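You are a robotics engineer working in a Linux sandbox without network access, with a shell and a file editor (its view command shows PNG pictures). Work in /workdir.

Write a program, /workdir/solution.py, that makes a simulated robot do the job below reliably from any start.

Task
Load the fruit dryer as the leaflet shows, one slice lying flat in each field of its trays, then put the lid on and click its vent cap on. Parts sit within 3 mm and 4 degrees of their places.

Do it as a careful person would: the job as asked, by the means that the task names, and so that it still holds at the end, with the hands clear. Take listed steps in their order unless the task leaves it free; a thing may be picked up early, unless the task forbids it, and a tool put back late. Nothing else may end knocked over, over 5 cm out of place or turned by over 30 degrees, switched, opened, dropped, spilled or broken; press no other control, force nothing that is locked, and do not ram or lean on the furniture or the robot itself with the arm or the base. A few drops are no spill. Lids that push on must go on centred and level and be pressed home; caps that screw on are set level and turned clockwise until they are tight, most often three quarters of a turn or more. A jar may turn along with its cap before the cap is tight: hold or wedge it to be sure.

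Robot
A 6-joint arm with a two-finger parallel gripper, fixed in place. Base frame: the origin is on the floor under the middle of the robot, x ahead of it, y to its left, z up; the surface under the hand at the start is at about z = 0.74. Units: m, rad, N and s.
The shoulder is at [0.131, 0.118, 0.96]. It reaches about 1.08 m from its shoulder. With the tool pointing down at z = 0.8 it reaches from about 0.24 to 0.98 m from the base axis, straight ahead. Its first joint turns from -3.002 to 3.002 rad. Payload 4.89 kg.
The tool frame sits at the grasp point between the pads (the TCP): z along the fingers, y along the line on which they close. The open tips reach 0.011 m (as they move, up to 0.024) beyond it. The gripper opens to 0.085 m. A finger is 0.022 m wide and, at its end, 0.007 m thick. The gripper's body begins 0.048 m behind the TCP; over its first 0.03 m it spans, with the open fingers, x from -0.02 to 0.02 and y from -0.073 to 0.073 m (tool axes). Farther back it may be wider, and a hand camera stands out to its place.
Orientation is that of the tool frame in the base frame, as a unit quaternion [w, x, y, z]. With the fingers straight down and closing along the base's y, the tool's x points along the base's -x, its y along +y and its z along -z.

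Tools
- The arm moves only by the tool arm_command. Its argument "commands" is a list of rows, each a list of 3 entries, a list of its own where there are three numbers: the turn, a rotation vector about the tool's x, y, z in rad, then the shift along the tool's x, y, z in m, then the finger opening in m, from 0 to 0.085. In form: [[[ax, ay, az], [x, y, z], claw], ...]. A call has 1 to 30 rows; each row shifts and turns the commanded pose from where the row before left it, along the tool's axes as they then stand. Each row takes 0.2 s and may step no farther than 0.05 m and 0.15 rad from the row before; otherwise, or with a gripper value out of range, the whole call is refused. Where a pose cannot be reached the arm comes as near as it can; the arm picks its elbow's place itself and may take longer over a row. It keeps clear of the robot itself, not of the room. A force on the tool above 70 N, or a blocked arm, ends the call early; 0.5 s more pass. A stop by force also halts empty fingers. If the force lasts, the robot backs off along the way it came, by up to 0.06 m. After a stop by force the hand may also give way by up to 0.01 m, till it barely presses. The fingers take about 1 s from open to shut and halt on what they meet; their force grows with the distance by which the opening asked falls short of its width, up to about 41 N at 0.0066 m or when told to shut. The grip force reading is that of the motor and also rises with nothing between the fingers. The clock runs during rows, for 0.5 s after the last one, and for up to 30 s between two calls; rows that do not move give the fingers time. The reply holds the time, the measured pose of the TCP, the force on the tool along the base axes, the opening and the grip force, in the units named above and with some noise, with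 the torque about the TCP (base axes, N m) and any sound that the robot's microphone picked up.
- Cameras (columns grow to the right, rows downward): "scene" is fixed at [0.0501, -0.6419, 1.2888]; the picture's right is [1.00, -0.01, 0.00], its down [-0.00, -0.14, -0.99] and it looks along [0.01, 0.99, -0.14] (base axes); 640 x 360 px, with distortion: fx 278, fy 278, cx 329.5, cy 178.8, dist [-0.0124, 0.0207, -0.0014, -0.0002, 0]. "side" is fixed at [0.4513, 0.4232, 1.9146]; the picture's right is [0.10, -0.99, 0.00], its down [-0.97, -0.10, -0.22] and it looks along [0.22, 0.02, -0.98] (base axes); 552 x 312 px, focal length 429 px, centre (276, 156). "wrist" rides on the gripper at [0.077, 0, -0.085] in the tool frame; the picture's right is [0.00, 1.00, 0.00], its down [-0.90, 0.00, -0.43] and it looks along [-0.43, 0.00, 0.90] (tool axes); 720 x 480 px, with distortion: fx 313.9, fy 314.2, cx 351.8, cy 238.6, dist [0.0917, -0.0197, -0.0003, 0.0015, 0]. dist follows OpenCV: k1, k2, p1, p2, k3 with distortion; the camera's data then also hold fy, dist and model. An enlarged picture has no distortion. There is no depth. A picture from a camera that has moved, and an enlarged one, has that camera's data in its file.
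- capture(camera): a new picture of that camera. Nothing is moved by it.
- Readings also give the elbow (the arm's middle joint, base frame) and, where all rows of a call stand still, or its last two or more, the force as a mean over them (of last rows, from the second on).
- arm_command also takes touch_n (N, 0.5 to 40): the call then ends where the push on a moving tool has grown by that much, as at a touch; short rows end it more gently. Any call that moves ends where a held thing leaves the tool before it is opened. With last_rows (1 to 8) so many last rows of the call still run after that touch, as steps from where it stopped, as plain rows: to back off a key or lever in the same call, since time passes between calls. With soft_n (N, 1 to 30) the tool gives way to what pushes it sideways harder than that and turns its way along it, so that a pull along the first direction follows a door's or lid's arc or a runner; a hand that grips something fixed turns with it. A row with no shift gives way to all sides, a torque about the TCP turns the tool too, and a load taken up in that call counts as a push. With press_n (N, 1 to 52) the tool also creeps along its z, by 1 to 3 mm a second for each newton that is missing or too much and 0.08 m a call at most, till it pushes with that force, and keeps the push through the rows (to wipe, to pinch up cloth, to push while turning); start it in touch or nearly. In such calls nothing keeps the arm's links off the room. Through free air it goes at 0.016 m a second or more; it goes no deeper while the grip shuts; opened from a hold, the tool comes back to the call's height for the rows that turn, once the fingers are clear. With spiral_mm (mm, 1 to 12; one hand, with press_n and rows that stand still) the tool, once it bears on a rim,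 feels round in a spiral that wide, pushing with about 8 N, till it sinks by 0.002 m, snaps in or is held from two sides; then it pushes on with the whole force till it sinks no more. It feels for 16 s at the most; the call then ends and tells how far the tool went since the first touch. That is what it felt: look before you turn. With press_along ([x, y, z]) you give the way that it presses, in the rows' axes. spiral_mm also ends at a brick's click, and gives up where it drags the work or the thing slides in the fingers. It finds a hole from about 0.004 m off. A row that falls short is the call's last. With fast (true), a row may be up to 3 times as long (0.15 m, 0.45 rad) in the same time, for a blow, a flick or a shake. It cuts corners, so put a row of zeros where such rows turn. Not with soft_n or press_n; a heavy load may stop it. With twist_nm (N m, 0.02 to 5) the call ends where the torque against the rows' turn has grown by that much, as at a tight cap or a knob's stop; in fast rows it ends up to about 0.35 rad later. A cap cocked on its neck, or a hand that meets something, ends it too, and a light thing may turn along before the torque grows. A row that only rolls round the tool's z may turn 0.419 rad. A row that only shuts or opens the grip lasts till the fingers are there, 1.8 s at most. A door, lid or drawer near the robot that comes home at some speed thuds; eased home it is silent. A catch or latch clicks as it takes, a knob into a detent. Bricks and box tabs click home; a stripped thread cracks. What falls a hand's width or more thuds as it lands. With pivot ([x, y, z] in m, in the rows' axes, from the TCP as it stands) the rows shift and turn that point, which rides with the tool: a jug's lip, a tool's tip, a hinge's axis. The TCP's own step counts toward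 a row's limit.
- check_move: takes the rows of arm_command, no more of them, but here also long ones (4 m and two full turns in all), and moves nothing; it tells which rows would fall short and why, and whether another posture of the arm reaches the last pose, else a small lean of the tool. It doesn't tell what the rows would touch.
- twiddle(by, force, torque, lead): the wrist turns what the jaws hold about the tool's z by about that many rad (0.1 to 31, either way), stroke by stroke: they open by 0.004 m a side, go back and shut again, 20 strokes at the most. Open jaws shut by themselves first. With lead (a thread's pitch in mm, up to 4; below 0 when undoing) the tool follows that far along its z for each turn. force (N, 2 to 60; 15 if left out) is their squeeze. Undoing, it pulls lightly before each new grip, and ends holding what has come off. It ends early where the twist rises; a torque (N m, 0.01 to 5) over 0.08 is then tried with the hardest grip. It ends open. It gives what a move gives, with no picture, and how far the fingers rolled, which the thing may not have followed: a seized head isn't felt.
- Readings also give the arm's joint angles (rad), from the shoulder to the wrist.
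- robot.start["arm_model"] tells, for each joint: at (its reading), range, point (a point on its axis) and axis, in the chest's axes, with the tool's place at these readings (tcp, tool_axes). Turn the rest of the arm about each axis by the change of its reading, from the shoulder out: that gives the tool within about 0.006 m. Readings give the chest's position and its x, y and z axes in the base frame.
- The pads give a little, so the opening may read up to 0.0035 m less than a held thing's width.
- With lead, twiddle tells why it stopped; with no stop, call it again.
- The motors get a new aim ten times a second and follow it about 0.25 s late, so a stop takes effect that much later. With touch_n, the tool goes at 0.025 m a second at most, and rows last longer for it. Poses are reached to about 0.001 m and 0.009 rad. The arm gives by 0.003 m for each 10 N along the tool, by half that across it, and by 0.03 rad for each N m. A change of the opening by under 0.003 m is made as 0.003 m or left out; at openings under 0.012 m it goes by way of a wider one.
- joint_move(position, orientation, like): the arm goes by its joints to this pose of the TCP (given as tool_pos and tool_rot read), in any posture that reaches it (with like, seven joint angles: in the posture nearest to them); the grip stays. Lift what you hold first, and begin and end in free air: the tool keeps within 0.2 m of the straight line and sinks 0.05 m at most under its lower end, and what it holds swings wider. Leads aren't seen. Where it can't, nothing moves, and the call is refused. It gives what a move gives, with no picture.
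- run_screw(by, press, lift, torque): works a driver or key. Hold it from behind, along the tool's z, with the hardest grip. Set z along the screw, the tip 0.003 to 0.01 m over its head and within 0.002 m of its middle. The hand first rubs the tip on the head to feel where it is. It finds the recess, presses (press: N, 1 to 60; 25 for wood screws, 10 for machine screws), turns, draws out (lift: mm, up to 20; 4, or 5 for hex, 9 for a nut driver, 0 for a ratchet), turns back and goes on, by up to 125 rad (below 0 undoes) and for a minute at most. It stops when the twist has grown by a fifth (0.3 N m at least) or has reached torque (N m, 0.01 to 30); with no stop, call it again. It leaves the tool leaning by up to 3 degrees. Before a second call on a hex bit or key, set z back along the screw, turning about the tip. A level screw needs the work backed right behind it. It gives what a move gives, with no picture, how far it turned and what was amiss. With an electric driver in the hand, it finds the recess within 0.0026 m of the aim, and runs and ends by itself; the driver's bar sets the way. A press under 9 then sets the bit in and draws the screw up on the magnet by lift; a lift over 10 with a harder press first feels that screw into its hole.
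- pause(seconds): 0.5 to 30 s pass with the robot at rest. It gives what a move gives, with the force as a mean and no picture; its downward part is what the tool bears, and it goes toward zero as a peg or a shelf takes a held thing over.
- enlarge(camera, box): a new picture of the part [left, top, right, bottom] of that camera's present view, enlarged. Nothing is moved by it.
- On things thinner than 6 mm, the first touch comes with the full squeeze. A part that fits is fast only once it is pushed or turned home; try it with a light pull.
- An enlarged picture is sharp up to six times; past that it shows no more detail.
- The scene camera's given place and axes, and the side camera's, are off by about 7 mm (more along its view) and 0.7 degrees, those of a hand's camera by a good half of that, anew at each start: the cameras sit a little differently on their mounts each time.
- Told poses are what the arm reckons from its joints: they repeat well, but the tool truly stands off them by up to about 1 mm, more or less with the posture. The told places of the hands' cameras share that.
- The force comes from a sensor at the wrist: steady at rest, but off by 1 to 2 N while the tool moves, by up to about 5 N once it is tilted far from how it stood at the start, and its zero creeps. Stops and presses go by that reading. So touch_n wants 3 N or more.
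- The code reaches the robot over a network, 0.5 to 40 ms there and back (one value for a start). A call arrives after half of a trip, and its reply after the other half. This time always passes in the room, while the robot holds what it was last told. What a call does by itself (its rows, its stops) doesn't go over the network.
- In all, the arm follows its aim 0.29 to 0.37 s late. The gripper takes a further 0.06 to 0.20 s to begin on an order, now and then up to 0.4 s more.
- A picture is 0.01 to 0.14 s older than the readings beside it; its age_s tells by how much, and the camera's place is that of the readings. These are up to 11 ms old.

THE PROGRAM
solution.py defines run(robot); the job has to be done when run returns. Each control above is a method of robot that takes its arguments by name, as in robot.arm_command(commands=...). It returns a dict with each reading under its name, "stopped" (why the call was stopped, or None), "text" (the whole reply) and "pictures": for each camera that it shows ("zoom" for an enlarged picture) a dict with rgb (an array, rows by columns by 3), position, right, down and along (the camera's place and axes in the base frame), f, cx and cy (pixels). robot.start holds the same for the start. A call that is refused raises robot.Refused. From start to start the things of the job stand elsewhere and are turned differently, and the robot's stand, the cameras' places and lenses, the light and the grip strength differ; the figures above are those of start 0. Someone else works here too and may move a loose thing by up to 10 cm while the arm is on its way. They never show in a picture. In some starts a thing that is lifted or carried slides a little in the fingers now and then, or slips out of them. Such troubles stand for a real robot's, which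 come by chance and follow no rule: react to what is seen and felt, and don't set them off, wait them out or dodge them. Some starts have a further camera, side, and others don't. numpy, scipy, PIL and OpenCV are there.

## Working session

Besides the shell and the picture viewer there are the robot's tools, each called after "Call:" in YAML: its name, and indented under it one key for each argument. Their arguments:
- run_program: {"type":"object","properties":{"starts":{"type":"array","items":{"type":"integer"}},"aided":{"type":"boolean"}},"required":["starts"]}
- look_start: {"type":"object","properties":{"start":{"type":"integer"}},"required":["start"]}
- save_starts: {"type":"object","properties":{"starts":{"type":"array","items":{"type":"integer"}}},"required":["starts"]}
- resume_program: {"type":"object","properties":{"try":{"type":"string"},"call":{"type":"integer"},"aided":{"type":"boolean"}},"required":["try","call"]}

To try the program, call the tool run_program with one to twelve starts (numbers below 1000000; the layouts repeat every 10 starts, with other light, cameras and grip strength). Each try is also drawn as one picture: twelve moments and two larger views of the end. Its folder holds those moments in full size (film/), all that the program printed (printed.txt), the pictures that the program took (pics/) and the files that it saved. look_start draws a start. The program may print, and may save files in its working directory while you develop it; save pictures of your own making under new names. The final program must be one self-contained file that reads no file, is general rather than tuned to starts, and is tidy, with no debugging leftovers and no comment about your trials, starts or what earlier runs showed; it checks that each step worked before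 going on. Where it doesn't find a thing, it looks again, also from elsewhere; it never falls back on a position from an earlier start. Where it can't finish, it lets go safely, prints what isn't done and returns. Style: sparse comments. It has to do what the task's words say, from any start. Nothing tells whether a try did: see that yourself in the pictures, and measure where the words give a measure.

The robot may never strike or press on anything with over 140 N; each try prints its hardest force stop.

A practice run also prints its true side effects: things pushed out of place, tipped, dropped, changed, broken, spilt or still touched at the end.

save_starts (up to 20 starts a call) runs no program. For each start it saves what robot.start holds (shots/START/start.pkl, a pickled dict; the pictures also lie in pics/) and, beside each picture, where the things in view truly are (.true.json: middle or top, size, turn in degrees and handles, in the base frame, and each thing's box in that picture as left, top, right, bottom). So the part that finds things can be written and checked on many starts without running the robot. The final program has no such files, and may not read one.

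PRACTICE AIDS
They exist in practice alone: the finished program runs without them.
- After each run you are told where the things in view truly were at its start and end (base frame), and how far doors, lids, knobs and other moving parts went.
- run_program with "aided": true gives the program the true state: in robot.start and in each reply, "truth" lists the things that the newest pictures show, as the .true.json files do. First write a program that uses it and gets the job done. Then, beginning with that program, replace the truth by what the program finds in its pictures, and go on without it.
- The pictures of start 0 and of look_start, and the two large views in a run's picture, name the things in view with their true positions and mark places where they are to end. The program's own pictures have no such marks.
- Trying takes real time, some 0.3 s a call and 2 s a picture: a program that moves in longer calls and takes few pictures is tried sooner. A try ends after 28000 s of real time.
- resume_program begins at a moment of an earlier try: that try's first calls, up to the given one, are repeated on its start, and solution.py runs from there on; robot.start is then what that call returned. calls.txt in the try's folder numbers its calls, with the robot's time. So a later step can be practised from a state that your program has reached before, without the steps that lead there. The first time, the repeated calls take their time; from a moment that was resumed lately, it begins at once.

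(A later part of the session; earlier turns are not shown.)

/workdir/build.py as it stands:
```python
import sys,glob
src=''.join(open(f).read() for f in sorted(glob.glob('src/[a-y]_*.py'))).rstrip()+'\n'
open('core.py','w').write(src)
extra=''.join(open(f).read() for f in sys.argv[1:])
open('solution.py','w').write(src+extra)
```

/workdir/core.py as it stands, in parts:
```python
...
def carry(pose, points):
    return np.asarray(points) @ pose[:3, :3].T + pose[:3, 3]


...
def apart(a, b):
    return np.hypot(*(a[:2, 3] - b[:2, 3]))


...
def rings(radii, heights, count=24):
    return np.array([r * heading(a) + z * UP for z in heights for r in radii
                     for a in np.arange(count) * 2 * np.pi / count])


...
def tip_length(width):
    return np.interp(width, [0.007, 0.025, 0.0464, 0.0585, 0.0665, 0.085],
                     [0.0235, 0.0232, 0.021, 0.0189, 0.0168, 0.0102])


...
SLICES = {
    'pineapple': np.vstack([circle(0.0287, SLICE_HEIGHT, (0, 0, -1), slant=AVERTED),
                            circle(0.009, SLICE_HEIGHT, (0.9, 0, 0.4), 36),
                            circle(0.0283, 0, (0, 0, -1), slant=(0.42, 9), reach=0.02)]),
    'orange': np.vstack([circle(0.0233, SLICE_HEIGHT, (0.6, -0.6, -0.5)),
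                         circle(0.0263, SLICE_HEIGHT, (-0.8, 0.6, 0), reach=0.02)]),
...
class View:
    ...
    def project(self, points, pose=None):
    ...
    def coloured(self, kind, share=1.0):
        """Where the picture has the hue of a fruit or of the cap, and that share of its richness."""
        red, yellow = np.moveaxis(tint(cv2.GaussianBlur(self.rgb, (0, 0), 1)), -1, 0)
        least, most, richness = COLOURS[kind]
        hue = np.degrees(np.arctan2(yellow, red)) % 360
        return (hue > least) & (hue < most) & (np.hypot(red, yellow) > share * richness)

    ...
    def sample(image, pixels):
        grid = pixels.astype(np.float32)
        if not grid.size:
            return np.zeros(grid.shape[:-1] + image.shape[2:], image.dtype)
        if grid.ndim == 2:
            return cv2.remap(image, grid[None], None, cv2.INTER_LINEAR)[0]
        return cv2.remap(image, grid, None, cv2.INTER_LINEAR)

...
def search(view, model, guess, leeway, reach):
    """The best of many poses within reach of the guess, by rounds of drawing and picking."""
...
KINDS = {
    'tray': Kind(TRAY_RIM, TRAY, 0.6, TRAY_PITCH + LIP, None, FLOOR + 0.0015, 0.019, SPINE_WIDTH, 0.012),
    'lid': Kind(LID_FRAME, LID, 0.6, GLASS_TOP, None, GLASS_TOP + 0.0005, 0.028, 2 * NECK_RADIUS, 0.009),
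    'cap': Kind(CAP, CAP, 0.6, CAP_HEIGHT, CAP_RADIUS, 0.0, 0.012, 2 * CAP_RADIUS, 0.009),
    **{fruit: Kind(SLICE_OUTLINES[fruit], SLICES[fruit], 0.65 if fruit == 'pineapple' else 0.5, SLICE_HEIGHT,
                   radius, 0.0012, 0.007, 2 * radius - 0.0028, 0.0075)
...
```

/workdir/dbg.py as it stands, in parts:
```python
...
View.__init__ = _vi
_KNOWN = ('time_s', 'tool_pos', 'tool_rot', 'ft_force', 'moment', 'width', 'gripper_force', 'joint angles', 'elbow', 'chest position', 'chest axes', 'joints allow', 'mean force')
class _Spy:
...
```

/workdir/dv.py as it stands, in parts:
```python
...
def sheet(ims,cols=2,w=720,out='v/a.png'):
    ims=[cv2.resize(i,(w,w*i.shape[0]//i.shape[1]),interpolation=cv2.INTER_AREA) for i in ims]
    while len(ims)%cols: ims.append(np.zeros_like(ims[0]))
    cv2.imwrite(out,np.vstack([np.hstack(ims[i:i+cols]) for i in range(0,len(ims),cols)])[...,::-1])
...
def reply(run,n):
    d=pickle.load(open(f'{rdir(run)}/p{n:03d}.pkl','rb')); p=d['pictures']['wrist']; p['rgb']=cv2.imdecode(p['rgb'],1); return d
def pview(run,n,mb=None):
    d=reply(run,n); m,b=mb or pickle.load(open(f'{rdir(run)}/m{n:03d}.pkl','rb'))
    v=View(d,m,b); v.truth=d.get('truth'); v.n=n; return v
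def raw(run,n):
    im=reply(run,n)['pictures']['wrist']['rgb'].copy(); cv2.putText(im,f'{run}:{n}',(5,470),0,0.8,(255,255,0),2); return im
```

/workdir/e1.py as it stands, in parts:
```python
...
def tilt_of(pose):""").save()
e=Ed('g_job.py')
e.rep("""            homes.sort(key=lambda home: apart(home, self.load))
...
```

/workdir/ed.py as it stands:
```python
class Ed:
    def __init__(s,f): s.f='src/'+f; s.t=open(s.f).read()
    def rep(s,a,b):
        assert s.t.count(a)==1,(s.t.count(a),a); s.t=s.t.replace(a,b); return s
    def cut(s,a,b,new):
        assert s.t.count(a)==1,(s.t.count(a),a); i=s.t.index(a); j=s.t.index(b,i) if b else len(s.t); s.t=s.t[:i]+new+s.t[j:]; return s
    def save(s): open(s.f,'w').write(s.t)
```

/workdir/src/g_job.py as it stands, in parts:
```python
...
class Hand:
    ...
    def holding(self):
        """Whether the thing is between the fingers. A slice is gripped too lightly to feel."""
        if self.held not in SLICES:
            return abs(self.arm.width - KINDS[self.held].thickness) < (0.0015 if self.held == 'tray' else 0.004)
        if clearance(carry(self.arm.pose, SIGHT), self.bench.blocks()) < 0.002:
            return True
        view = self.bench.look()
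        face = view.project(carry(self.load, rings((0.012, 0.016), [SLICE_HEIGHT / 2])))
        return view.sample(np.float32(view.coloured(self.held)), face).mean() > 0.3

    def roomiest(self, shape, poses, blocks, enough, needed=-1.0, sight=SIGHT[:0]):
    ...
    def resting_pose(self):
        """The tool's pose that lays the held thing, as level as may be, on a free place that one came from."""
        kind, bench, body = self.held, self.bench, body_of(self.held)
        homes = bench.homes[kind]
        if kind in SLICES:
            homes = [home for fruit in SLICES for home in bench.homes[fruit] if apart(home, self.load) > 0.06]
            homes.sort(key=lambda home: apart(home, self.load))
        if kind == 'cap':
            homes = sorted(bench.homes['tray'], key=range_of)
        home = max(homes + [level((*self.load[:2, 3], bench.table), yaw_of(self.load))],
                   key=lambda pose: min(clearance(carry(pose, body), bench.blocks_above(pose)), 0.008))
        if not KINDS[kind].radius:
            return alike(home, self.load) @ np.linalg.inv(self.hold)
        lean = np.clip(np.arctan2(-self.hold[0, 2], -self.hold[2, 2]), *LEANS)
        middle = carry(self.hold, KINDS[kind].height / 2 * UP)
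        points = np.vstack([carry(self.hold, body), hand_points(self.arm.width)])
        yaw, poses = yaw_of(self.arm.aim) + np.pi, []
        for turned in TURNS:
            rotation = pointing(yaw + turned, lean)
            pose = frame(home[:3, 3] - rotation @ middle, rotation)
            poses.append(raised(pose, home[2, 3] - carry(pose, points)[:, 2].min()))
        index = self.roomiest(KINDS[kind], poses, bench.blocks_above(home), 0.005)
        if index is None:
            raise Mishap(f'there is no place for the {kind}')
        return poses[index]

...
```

```bash
cd /workdir && grep -v "fit V.* sup 0\.[0-3]\|next_loose" runs/030_start40410/log.txt | grep "^! \|HUNT\|^> recover\|^  > [a-z_]* \|^  < " | grep -v "follow_stack\|note_laid\|> lay" | cut -c1-220 | sed -n 1,200p | grep -A14 "^! fill"; cat src/e_hunt.py
```

```text
! fill Mishap('the pineapple does not lie in the fingers as it should')
  > holding 
  < holding = True
  > put_back 
> recover  pineapple [0.7081 0.2596 0.7511 y-50.7 t0.2]
  > find_stray  pineapple [0.7081 0.2596 0.7511 y-50.7 t0.2]
    HUNT pineapple [24, 25, 26, 27] [0.7924 0.2581 0.7526 y173.7 t3.2] -0.26732430016661 marks [[0.82, 0.72, 0.74, 0.88], [0.0, 0.0, 0.0, 0.0]] truth  cpu 6
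    HUNT pineapple [28, 29, 30, 31, 32] [0.7925 0.2579 0.7518 y-138.7 t2.3] -0.5561205247861789 marks [[0.84, 0.71, 0.26, 0.0, 0.87], [0.0, 0.0, 0.0, 0.0, 0.0]] truth  cpu 9
    HUNT pineapple [33, 34, 35, 36] [0.7925 0.2581 0.7522 y166.7 t1.5] -0.2764235052431724 marks [[0.83, 0.83, 0.84, 0.93], [0.0, 0.0, 0.0, 0.0]] truth  cpu 6
! recover Mishap('the pineapple is not in sight')
  > nudge  pineapple [0.8095 0.4452 0.8071 y-0.0 t0.0] (0.0000 0.0390)
  > draw_near  [0.7635 0.7148 0.7399 y91.0 t0.0]
  < draw_near = [0.6131 0.6947 0.7399 y91.1 t0.1]
  > take  tray [0.6131 0.6947 0.7399 y91.1 t0.1] ((1.5895 0.0000) (4.7311 0.0000) (1.5895 0.1000))
  < take = [0.6124 0.6949 0.7401 y91.1 t0.0]
--
! fill Mishap('the kiwi does not lie in the fingers as it should')
  > holding 
  < holding = False
> recover  kiwi [0.6733 0.2881 0.8410 y36.2 t0.1]
  > find_stray  kiwi [0.6733 0.2881 0.8410 y36.2 t0.1]
    HUNT kiwi [78, 79, 80, 81] [0.6732 0.2877 0.7523 y107.4 t2.0] 1.6997347228415558 marks [[0.82, 0.8, 0.82, 0.91], [0.86, 0.8, 0.79, 0.79]] truth  cpu 6
  < find_stray = [0.6732 0.2877 0.7523 y107.4 t2.0]
  > lies_free  kiwi [0.6732 0.2877 0.7523 y107.4 t2.0]
  < lies_free = False
  > pick_up  kiwi [0.6732 0.2877 0.7523 y107.4 t2.0] 
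> recover  kiwi [0.7082 0.1742 0.7522 y106.9 t0.4]
  > find_stray  kiwi [0.7082 0.1742 0.7522 y106.9 t0.4]
    HUNT kiwi [83, 84, 85, 86] [0.7072 0.1738 0.7523 y157.1 t1.7] 1.8115733885094354 marks [[0.85, 0.85, 0.85, 0.92], [0.89, 0.89, 0.9, 0.9]] truth  cpu 5
  < find_stray = [0.7072 0.1738 0.7523 y157.1 t1.7]
  > lies_free  kiwi [0.7072 0.1738 0.7523 y157.1 t1.7]
class Hunt:
    """Seeks the pose of a fallen thing that best explains several views."""

    def __init__(self, views, kind, things, relief):
        self.views, self.kind, self.relief = views, kind, relief
        self.shape, self.body = KINDS[kind], body_of(kind)
        self.known = [pose for each, pose in things if each == kind]
        self.taken = np.array([carry(pose, self.shape.height / 2 * UP) for pose in self.known] + [-UP])
        edges = self.shape.edges
        if kind == 'tray':
            edges = edges[edges[:, 2] != FLOOR]
        if kind == 'lid':
            # Only its neck tells the lid from the rim of a tray.
            edges = np.vstack([NECK] * 6 + [edges])
        self.edges = edges[::len(edges) // (40 if self.shape.radius else 130)]
        self.random = np.random.default_rng(0)
        if self.shape.radius:
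            self.skin = self.skin_of()
            self.evidence = [self.evidence_in(view) for view in views]

    def skin_of(self):
        """Points on the coloured faces, with normals as long as their share of a face's area."""
        radius, height = self.shape.radius, self.shape.height
        face = rings(radius * np.array([0.5, 0.75, 0.92]), [0], 14)
        points = [face, face + height * UP]
        normals = [np.tile(side * UP / len(face), (len(face), 1)) for side in (-1, 1)]
        if self.kind == 'cap':
            points.append(rings([radius], height * np.array([0.1, 0.5, 0.9]), 14))
            normals.append(points[-1] * (1, 1, 0) * 2 * height / radius ** 2 / len(face))
        return np.vstack(points), np.vstack(normals)

    def evidence_in(self, view):
        """1 for the thing's colour, -1 for another, 0 where its colour is pale or accounted for."""
        unexplained = copy(view)
        unexplained.clear = view.clear.copy()
        for pose in self.known:
            unexplained.hide(carry(pose, self.body))
        rich, pale = (cv2.morphologyEx(np.uint8(view.coloured(self.kind, share)), cv2.MORPH_CLOSE, np.ones((5, 5)))
                      for share in (1.0, 0.35))
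        return np.float32(rich * unexplained.clear) - (1 - pale) * view.clear

    @staticmethod
    def pick(image, pixels):
        height, width = image.shape[:2]
        x, y = (np.clip(pixels[..., i] + 0.5, 0, size - 1).astype(int) for i, size in enumerate((width, height)))
        return image[y, x]

    def blur(self, reach):
        """Prepares each view's edge directions, as doubled angles, at that scale."""
        self.directions = []
        for view in self.views:
            sigma = max(500 * reach, 0.8)
            lab = cv2.GaussianBlur(view.lab, (0, 0), sigma)
            dx, dy = (cv2.Sobel(lab, cv2.CV_32F, i, 1 - i, scale=sigma / 8) for i in (1, 0))
            size = (dx * dx + dy * dy).sum(2) + 1.0
            self.directions.append(((dx + 1j * dy) ** 2).sum(2) * view.clear / size)

    def marks(self, poses, index):
        """How well the edges, and the colours, of the thing in each pose agree with one view."""
        view, edges = self.views[index], self.edges
        camera = view.pose[:3, 3]
        eye = np.einsum('ni,nij->nj', camera - poses[:, :3, 3], poses[:, :3, :3])
        way = eye / np.linalg.norm(eye, axis=1, keepdims=True)
        slant = np.clip((eye @ edges[:, 3:6].T - (edges[:, :3] * edges[:, 3:6]).sum(1)) / eye[:, 2:], -8, 8)
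        points = carry_all(poses, edges[:, :3])
        pixels = view.project(points)
        along = view.project(carry_all(poses, edges[:, :3] + 1e-3 * np.cross(UP, edges[:, 3:6]))) - pixels
        turned = np.exp(-2j * np.arctan2(along[..., 1], along[..., 0]))
        due = (slant >= edges[:, 9]) & (slant < edges[:, 10])
        strength = -(self.pick(self.directions[index], pixels) * turned).real * ~self.relief.hides(points, camera)
        weight = 0.8 if self.kind == 'cap' else np.maximum(way[:, 2], 0)
        edge_mark = weight * (strength * due).sum(1) / (due.sum(1) + 1)
        if not self.shape.radius:
            return edge_mark, 0 * edge_mark
        points = carry_all(poses, self.skin[0])
        area = np.maximum(way @ self.skin[1].T, 0) * ~self.relief.hides(points, camera)
        halo = view.project(carry_all(poses, rings([1.35 * self.shape.radius], [self.shape.height / 2], 14)))
        spill = np.abs(way[:, 2]) * np.maximum(self.pick(self.evidence[index], halo), 0).mean(1)
        return edge_mark, (area * self.pick(self.evidence[index], view.project(points))).sum(1) - spill

    def score(self, poses):
        scores = []
        for some in np.array_split(poses, len(poses) // 2000 + 1):
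            marks = np.mean([self.marks(some, index) for index in range(len(self.views))], axis=0)
            sunk = np.clip(self.relief.depth(carry_all(some, self.body)) - 0.006, 0, 0.01).mean(1)
            scores.append(marks.sum(0) - 100 * sunk - self.is_known(some))
        return np.concatenate(scores)

    def is_known(self, poses):
        middles = carry_all(poses, self.shape.height / 2 * UP[None])
        return np.linalg.norm(middles - self.taken, axis=2).min(1) < 0.008

    def scatter(self, poses, shift, angle):
        poses = poses.copy()
        turns = Rotation.from_rotvec(self.random.normal(size=(len(poses), 3)) * angle).as_matrix()
        poses[:, :3, :3] = turns @ poses[:, :3, :3]
        poses[:, :3, 3] += self.random.normal(size=(len(poses), 3)) * shift
        return poses

    def let_down(self, poses):
        poses[:, 2, 3] += self.relief.depth(carry_all(poses, self.body)).max(1)
        return poses

    def settled(self, poses):
        """The poses, tipped until they lie as low as they can."""
        for angle in np.geomspace(0.4, 0.04, 24):
            trials = self.let_down(self.scatter(poses, 0, angle * (1 - UP)))
            poses = np.where(trials[:, 2:3, 3:] < poses[:, 2:3, 3:], trials, poses)
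        return poses

    def guesses(self, near):
        if not self.shape.radius:
            poses = np.tile(level(near[:3, 3], yaw_of(near)), (30000, 1, 1))
            return np.vstack([self.let_down(self.scatter(poses, 0.05, 0.25)),
                              self.settled(self.let_down(self.scatter(poses[:15000], 0.09, 0.25)))])
        points = near[:3, 3] + self.random.uniform(-0.6, 0.6, (300000, 3))
        points[:, 2] += self.relief.depth(points) + self.random.uniform(0.005, 0.04, len(points))
        spots = [cv2.blur(each, (9, 9)).clip(-0.3, 1) - cv2.blur(each, (121, 121)).clip(0, 1) for each in self.evidence]
        votes = sum(self.pick(spot, view.project(points)) for view, spot in zip(self.views, spots))
        votes -= 2 * np.linalg.norm(points - near[:3, 3], axis=1) + 9 * (np.abs(np.hypot(*points.T[:2]) - 0.75) > 0.35)
        poses = np.tile(np.eye(4), (12000, 1, 1))
        poses[:, :3, :3] = Rotation.random(len(poses), random_state=0).as_matrix()
        poses[:, :3, 3] = np.repeat(points[np.argsort(-votes)[:1500]], 8, 0) - self.shape.height / 2 * poses[:, :3, 2]
        return poses

    def run(self, near):
        """The best pose that small random changes lead to, and its score."""
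        poses = self.guesses(near)
        for keep, reach in ((120, 0.008), (60, 0.006), (30, 0.004), (16, 0.002), (8, 0.001), (4, 0.0005)):
            self.blur(reach)
            poses = poses[np.argsort(-self.score(poses))[:keep]]
            for _ in range(4):
                count = 1800 // keep
                trials = self.scatter(np.repeat(poses, count, 0), reach / 2, reach / (self.shape.radius or 0.16))
                trials[::count] = poses
                poses = trials[self.score(trials).reshape(keep, count).argmax(1) + count * np.arange(keep)]
        scores = self.score(poses)
        pose = self.facing(self.polish(poses[scores.argmax()]), UP)
        if self.kind == 'cap' and self.hollow_on_top(pose):
            pose = self.flipped(pose)
        return pose, scores.max() - self.is_known(pose[None])[0]

    def flipped(self, pose):
        return pose @ frame(self.shape.height * UP, turn((np.pi, 0, 0)))

    def hollow_on_top(self, pose):
        """Whether the cap is dark within its rim at the end that the pose takes for its top."""
        votes = 0
        for view, (side, reading) in product(self.views, ((1, pose), (-1, self.flipped(pose)))):
            face, camera = carry(reading, CAP_HEIGHT * UP[None]), view.pose[:3, 3]
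            inner, rim = (view.colour(carry(reading, rings(radii, [CAP_HEIGHT])))
                          for radii in ((0.004, 0.008, 0.012), (0.017,)))
            if teal(rim) > 0.4 and len(inner) > 40 and not self.relief.hides(face, camera).any():
                squareness = (camera - face[0]) @ reading[:3, 2] / np.linalg.norm(camera - face)
                votes += side * max(squareness - 0.1, 0) * (0.65 - np.median(inner[:, 1]) / np.median(rim[:, 1]))
        return votes > 0

    def facing(self, pose, way):
        """A round thing's pose, read so that its upper face is the one that looks that way."""
        return self.flipped(pose) if self.shape.radius and pose[:3, 2] @ way < 0 else pose

    def polish(self, pose):
        """Least squares on the edges that the views show close to the pose."""
        for reach in (0.003, 0.003, 0.002, 0.0012):
            sights = []
            for view in self.views:
                camera = view.pose[:3, 3]
                shown = self.facing(pose, camera - pose[:3, 3])
                edges = self.shape.edges[~self.relief.hides(carry(shown, self.shape.edges[:, :3]), camera)]
                sights.append((view, view.trace(edges, shown, reach)[0], np.linalg.inv(pose) @ shown))
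            if sum(len(trace.model) for _, trace, _ in sights) < 30:
                break
            change, _ = solve(lambda change: np.concatenate([view.misfit(trace, altered(pose, change) @ side)
                                                             for view, trace, side in sights]),
                              np.zeros(6), LOOSE / 4, np.maximum(reach * np.array([600, 400, 250]), 0.6))
            pose = altered(pose, change)
        return pose
```

```bash
cd /workdir && grep -v "fit V.* sup 0\.[0-3]\|next_loose" runs/030_start40410/log.txt | awk '/PIC 20$/,/PIC 24$/' | cut -c1-200; grep -v "fit V.* sup 0\.[0-3]\|next_loose" runs/030_start40410/log.txt | awk '/PIC 36$/,/PIC 38$/' | cut -c1-200; python - <<'E'
from dv import *
sheet([raw('30/40410',n) for n in (21,22,23,25)],2,720)
E
```

```text
      #45 PIC 20
      fit V20 156 [0.5388 0.0926 0.7522 y0.0 t0.0] -> [0.5392 0.0926 0.7518 y-0.0 t0.6] sup 1.00 sp 0.28
        #46 t95.5 n26 [0.5383, 0.0917, 0.769] F [-0.5, -0.2, 0.7] w 0.0708 0.1 stopped in row 25: the force on the tool changed by as much as was asked; the commanded pose now lies on the r
      < lower  [0.5382 0.0918 0.7747 y-140.4 t175.4] 0.0110 = -0.0057
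      #47 t96.5 n2 [0.5375, 0.0911, 0.7756] F [-0.4, -0.1, 0.1] w 0.0708 0.1
      > close_on  pineapple [0.5387 0.0922 0.7528 y39.6 t0.0]
        #48 t98.7 n5 [0.5373, 0.0911, 0.7754] F [0.0, 0.0, 0.3] w 0.0576 3.0 stopped in row 5: the held thing left the tool; the commanded pose is now the measured one
        #49 t100.2 n0 [0.5372, 0.0911, 0.7758] F [-0.2, 0.2, 0.7] w 0.0568 8.4
      > check_hold 
        #50 PIC 21
        fit V21 156 [0.5387 0.0922 0.7528 y39.6 t0.0] -> [0.5389 0.0921 0.7524 y39.6 t1.4] sup 0.86 sp 0.18
        fit V21 156 [0.5387 0.0922 0.7528 y39.6 t0.0] -> [0.5389 0.0920 0.7526 y39.6 t1.0] sup 1.00 sp 0.17
        fit V21 156 [0.5387 0.0922 0.7528 y39.6 t0.0] -> [0.5389 0.0921 0.7527 y39.6 t2.7] sup 0.46 sp 0.18
      < check_hold = V21
    < take = [0.5387 0.0922 0.7528 y39.6 t0.0]
    > carry_to  [0.8156 0.5189 0.8070 y39.6 t0.0]
      #51 t101.2 n26 [0.5372, 0.091, 0.8099] F [-0.2, 0.0, -0.2] w 0.0564 0.1 stopped in row 3: the held thing left the tool; the commanded pose is now the measured one
      > check_hold 
        #52 PIC 22
      ! check_hold Mishap('the pineapple does not lie in the fingers as it should')
    ! carry_to Mishap('the pineapple does not lie in the fingers as it should')
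  ! lay Mishap('the pineapple does not lie in the fingers as it should')
! fill Mishap('the pineapple does not lie in the fingers as it should')
> let_go 
  > holding 
    #53 PIC 23
  < holding = True
  > put_back 
    > resting_pose 
    < resting_pose = [0.7071 0.2607 0.7750 y129.6 t175.4]
    #54 t105.7 n18 [0.7067, 0.2602, 0.8236] F [-0.3, -0.2, 0.0] w 0.0564 0.0
      #55 t109.7 n17 [0.7069, 0.261, 0.7741] F [-0.3, 0.4, 0.5] w 0.0564 0.0
    < lower  [0.7071 0.2607 0.7750 y129.6 t175.4] 0.0010 = -0.0009
    > release  0.0140
      #56 t110.9 n1 [0.7068, 0.261, 0.7741] F [-0.3, 0.3, 0.8] w 0.0696 0.0
      #57 t112.3 n4 [0.7068, 0.261, 0.8094] F [0.3, -0.1, 0.1] w 0.0696 0.2
  #58 t113.7 n4 [0.7067, 0.2613, 0.8861] F [0.0, -0.1, 0.0] w 0.0696 0.1
  #59 t114.8 n1 [0.7067, 0.2613, 0.8862] F [-0.1, -0.4, -0.2] w 0.0853 0.0
> recover  pineapple [0.7081 0.2596 0.7511 y-50.7 t0.2]
  > find_stray  pineapple [0.7081 0.2596 0.7511 y-50.7 t0.2]
    #60 t120.5 n25 [0.7166, 0.2008, 1.0157] F [-0.3, 0.1, 0.2] w 0.0853 0.1
    #61 PIC 24
    #85 PIC 36
    HUNT pineapple [33, 34, 35, 36] [0.7925 0.2581 0.7522 y166.7 t1.5] -0.2764235052431724 marks [[0.83, 0.83, 0.84, 0.93], [0.0, 0.0, 0.0, 0.0]] truth  cpu 6
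  ! find_stray Mishap('the pineapple is not in sight')
! recover Mishap('the pineapple is not in sight')
> let_go 
  #86 t175.2 n1 [0.8245, 0.2708, 1.0199] F [-0.5, 0.3, 0.3] w 0.0853 0.1
  #87 t175.9 n1 [0.8245, 0.2708, 1.0199] F [-0.5, 0.2, 0.2] w 0.0853 0.0
> view_stack 
  #88 t177.8 n6 [0.7974, 0.4431, 0.9811] F [-0.2, -0.8, 0.2] w 0.0853 0.0
  #89 PIC 37
  > follow_stack  V37
    fit V37 1134 [0.7697 0.4490 0.7980 y-95.4 t0.0] -> [0.7698 0.4488 0.7980 y-95.4 t0.0] sup 0.77 sp 0.09
  < follow_stack = True
< view_stack = V37
> fill  V37 
  > note_laid  V37
  > lay  pineapple (-0.0740 0.0390)
    > take  pineapple [0.5398 0.1771 0.7518 y0.0 t0.1] ((0.5753 0.0800) (0.3253 0.0800) (0.8253 0.0800))
      #90 t181.3 n13 [0.539, 0.1757, 0.825] F [-0.3, 0.3, 0.6] w 0.0704 0.1
      #91 PIC 38
```

View /workdir/v/a.png

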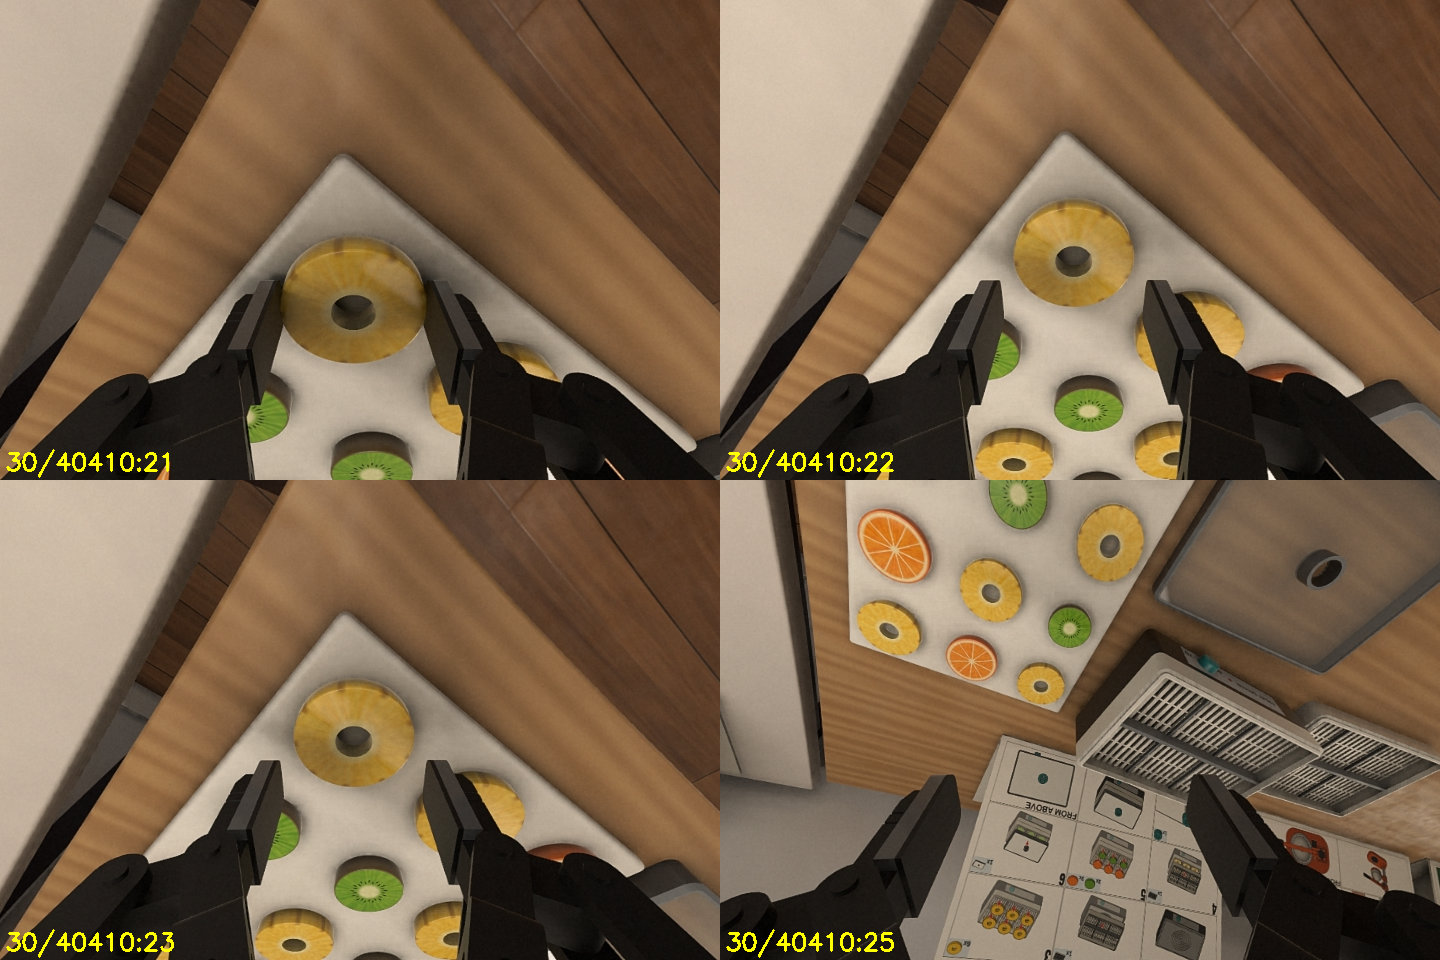

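```bash
cd /workdir && for s in 77302 88933 46188 40410 12344; do echo == $s; grep -v "fit V\|next_loose" runs/030_start$s/log.txt | grep -B11 -A9 "! check_hold" | grep "#.* t\|holding =\|take =\|HUNT" | cut -c1-150; done
```

```text
== 77302
      #84 t169.7 n12 [0.7168, 0.1643, 0.8248] F [-0.7, -0.3, -0.3] w 0.0703 0.0
        #86 t175.4 n26 [0.7181, 0.1657, 0.768] F [-0.4, -0.5, 1.2] w 0.0703 0.4 stopped in row 26: the force on the tool changed by as much as was ask
      #87 t176.4 n2 [0.7183, 0.1656, 0.7747] F [-0.1, 0.2, -0.6] w 0.0703 0.1
        #88 t178.2 n5 [0.7175, 0.1654, 0.775] F [-0.4, -0.2, -0.3] w 0.056 0.1
        #89 t180.1 n5 [0.7176, 0.1654, 0.775] F [-0.5, -0.5, -0.5] w 0.0552 0.0
        #90 t181.9 n5 [0.7176, 0.1654, 0.775] F [-0.3, -0.5, -0.4] w 0.054 0.0
  #92 t183.0 n1 [0.7175, 0.1654, 0.775] F [-0.3, -0.6, 0.0] w 0.0591 0.1
  #93 t184.8 n6 [0.7175, 0.1644, 0.8866] F [-1.0, -0.7, -0.1] w 0.0591 0.0
  #94 t186.1 n1 [0.7175, 0.1644, 0.8867] F [-0.6, -0.6, -0.3] w 0.0851 0.0
== 88933
      #44 t90.9 n15 [0.5092, 0.0889, 0.8242] F [-0.2, -0.1, -0.1] w 0.0708 0.1
        #46 t96.6 n26 [0.509, 0.0897, 0.7681] F [-0.6, 0.5, 1.2] w 0.0708 0.0 stopped in row 25: the force on the tool changed by as much as was asked
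      #47 t97.6 n2 [0.5082, 0.0891, 0.7748] F [-0.2, -0.6, -0.7] w 0.0708 0.2
        #48 t99.7 n5 [0.5082, 0.0891, 0.7749] F [-0.3, -0.3, -0.8] w 0.0556 0.0
        #49 t101.5 n5 [0.5082, 0.0891, 0.7749] F [-0.5, -0.5, -0.7] w 0.0556 0.1
        #50 t103.4 n5 [0.5082, 0.0891, 0.7749] F [-0.4, -0.3, -0.9] w 0.0548 0.0
  #52 t104.6 n1 [0.5082, 0.0891, 0.7749] F [-0.3, -0.6, -0.4] w 0.0595 0.0
  #53 t106.4 n6 [0.5078, 0.0894, 0.8854] F [-0.3, 0.0, -0.3] w 0.0595 0.0
  #54 t107.7 n1 [0.5078, 0.0894, 0.8854] F [-0.3, 0.1, -0.3] w 0.0852 0.1
== 46188
      #121 t252.0 n2 [0.7599, 0.2481, 0.7746] F [-0.8, 0.5, -1.1] w 0.07 0.0
        #122 t254.1 n5 [0.7599, 0.2481, 0.7748] F [-0.6, 0.4, -0.7] w 0.0576 2.6
    < take = [0.7602 0.2481 0.7528 y60.4 t0.0]
      #124 t255.5 n13 [0.7568, 0.2595, 0.8283] F [0.0, 0.0, -0.9] w 0.056 0.0 stopped in row 5: the held thing left the tool; the commanded pose is no
  < holding = False
  #127 t257.2 n1 [0.7567, 0.2597, 0.8283] F [0.1, -0.2, -1.2] w 0.0612 0.1
  #128 t258.5 n3 [0.7568, 0.2597, 0.8854] F [-0.3, 0.0, -1.1] w 0.0612 0.1
== 40410
        #48 t98.7 n5 [0.5373, 0.0911, 0.7754] F [0.0, 0.0, 0.3] w 0.0576 3.0 stopped in row 5: the held thing left the tool; the commanded pose is now
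        #49 t100.2 n0 [0.5372, 0.0911, 0.7758] F [-0.2, 0.2, 0.7] w 0.0568 8.4
    < take = [0.5387 0.0922 0.7528 y39.6 t0.0]
      #51 t101.2 n26 [0.5372, 0.091, 0.8099] F [-0.2, 0.0, -0.2] w 0.0564 0.1 stopped in row 3: the held thing left the tool; the commanded pose is no
  < holding = True
      #210 t435.0 n2 [0.623, 0.0917, 0.776] F [-0.1, -0.1, 0.5] w 0.058 0.2
        #211 t436.8 n5 [0.623, 0.0917, 0.7762] F [-0.1, 0.0, 1.0] w 0.0432 1.7
    < take = [0.6232 0.0916 0.7524 y33.3 t0.0]
      #213 t440.6 n29 [0.6733, 0.2879, 0.8648] F [-0.5, 0.2, 0.6] w 0.0428 0.0 stopped in row 17: the held thing left the tool; the commanded pose is 
  < holding = False
  #216 t441.7 n1 [0.6732, 0.288, 0.8648] F [-0.4, 0.2, 0.0] w 0.048 0.0
  #217 t443.3 n5 [0.6733, 0.2881, 0.9136] F [-0.5, -0.4, -0.3] w 0.048 0.1
== 12344
        #245 t482.2 n1 [0.5607, 0.8779, 0.7665] F [0.4, 0.4, 0.6] w 0.0375 37.6
        < holding = True
    < take = [0.5655 0.8822 0.7403 y-137.7 t0.0]
      #247 t488.2 n30 [0.6934, 0.5903, 0.9325] F [0.2, 0.0, -0.8] w 0.0027 1.5 heard: thud stopped in row 28: the held thing left the tool; the comman
  < holding = False
  #249 t489.5 n1 [0.6934, 0.5903, 0.9326] F [0.4, -0.2, -0.7] w 0.0127 0.1
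  #250 t490.3 n1 [0.6935, 0.5902, 0.9421] F [0.1, 0.0, -1.2] w 0.0127 0.1
  #251 t492.1 n1 [0.6935, 0.5902, 0.9422] F [0.3, 0.0, -1.1] w 0.0853 0.0
```

```bash
cd /workdir && python - <<'E'
from ed import Ed
Ed('g_job.py').rep("""        return view.sample(np.float32(view.coloured(self.held)), face).mean() > 0.3
""","""        share = view.sample(np.float32(view.coloured(self.held)), face).mean()
        return share > (0.3 if self.arm.reply['gripper_force'] > 0.3 else 0.7)
""").rep("""            homes = [home for fruit in SLICES for home in bench.homes[fruit] if apart(home, self.load) > 0.06]
            homes.sort(key=lambda home: apart(home, self.load))
""","""            homes = sorted((home for fruit in SLICES for home in bench.homes[fruit]),
                           key=lambda home: (apart(home, self.load) < 0.06, apart(home, self.load)))
""").save()
E
python build.py dbg.py; cat > t54.py <<'E'
from dv import *
import re
from multiprocessing import Pool
def one(f):
    L=open(f).read().split('\n'); run=f[5:8]+'/'+f.split('start')[1].split('/')[0]
    rows=[];kind=None;hold=None
    for i,l in enumerate(L):
        m=re.search(r'> close_on  (\w+) \[(\S+) (\S+) (\S+) y(\S+) t(\S+)\]',l)
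        if m:
            kind=m.group(1)
        m=re.search(r'PIC (\d+)',l)
        if m and kind in SLICES and ('> holding' in L[i-1] or '> check_hold' in L[i-1] and run>'030' and i%3==0):
            v=pview(run,int(m.group(1))); d=reply(run,int(m.group(1)))
            tool=v.tool; face=carry(tool,rings((0.012,0.016),[0])+(0,0,tip_length(KINDS[kind].thickness)-0.0023))
            sh=v.sample(np.float32(v.coloured(kind)),v.project(face)).mean()
            rows.append((L[i-1].split()[1],kind,round(float(sh),2),d['gripper_force'],run,int(m.group(1))))
    return rows
R=sum(Pool(2).map(one,sorted(glob.glob('runs/02[6-9]_*/log.txt')+glob.glob('runs/030_*/log.txt'))),[])
print([r[1:] for r in sorted(R,key=lambda r:r[2]) if r[0]=='holding' and r[2]>0.1])
for k in SLICES: print(k,sorted(r[2:4] for r in R if r[0]!='holding' and r[1]==k)[:6])
E
OMP_NUM_THREADS=1 python t54.py
```

```text
[('pineapple', 0.11, 0.1, '027/4', 37), ('pineapple', 0.14, 0.1, '026/8', 67), ('pineapple', 0.18, 0.0, '030/46188', 44), ('orange', 0.3, 0.1, '026/2', 83), ('kiwi', 0.31, 0.0, '026/5', 53), ('kiwi', 0.33, 0.0, '027/4', 83), ('kiwi', 0.34, 0.1, '026/13', 123), ('pineapple', 0.4, 0.1, '030/40410', 23), ('orange', 0.6, 2.8, '026/5', 76), ('pineapple', 0.65, 5.7, '027/6', 36), ('orange', 0.74, 1.0, '026/13', 146), ('pineapple', 0.83, 4.2, '028/24', 41), ('pineapple', 0.9, 5.6, '027/13', 37), ('pineapple', 0.92, 1.2, '026/8', 72), ('orange', 0.92, 1.4, '026/8', 112), ('kiwi', 0.93, 1.4, '030/40410', 82), ('pineapple', 0.94, 0.0, '026/13', 81), ('kiwi', 0.94, 1.1, '026/13', 190), ('pineapple', 0.94, 3.2, '027/4', 28), ('pineapple', 0.97, 2.4, '026/13', 104), ('pineapple', 0.98, 5.1, '026/2', 40), ('pineapple', 1.0, 3.9, '026/13', 58), ('kiwi', 1.0, 2.1, '026/13', 128), ('pineapple', 1.0, 1.9, '026/15',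 28), ('kiwi', 1.0, 0.5, '026/5', 58), ('pineapple', 1.0, 4.4, '026/8', 40), ('pineapple', 1.0, 5.3, '026/8', 54), ('kiwi', 1.0, 0.7, '026/8', 134), ('kiwi', 1.0, 0.9, '027/4', 128), ('kiwi', 1.0, 1.1, '028/22', 85), ('kiwi', 1.0, 1.2, '029/1896', 71), ('kiwi', 1.0, 1.0, '029/1896', 72), ('pineapple', 1.0, 2.4, '030/2562', 32), ('pineapple', 1.0, 2.4, '030/2562', 41), ('pineapple', 1.0, 1.7, '030/2562', 50), ('pineapple', 1.0, 3.2, '030/2562', 59), ('pineapple', 1.0, 1.8, '030/2562', 68), ('pineapple', 1.0, 1.3, '030/51871', 27)]
pineapple [(0.18, 0.0), (0.4, 0.0), (0.46, 0.0), (0.87, 2.1), (0.91, 2.9), (0.91, 3.5)]
orange [(0.41, 3.1), (0.7, 3.4), (0.72, 2.4), (0.74, 2.7), (0.75, 3.2), (0.78, 2.3)]
kiwi [(0.88, 1.0), (0.89, 0.6), (0.96, 1.1), (0.98, 1.0), (0.98, 1.1), (0.98, 1.7)]
```

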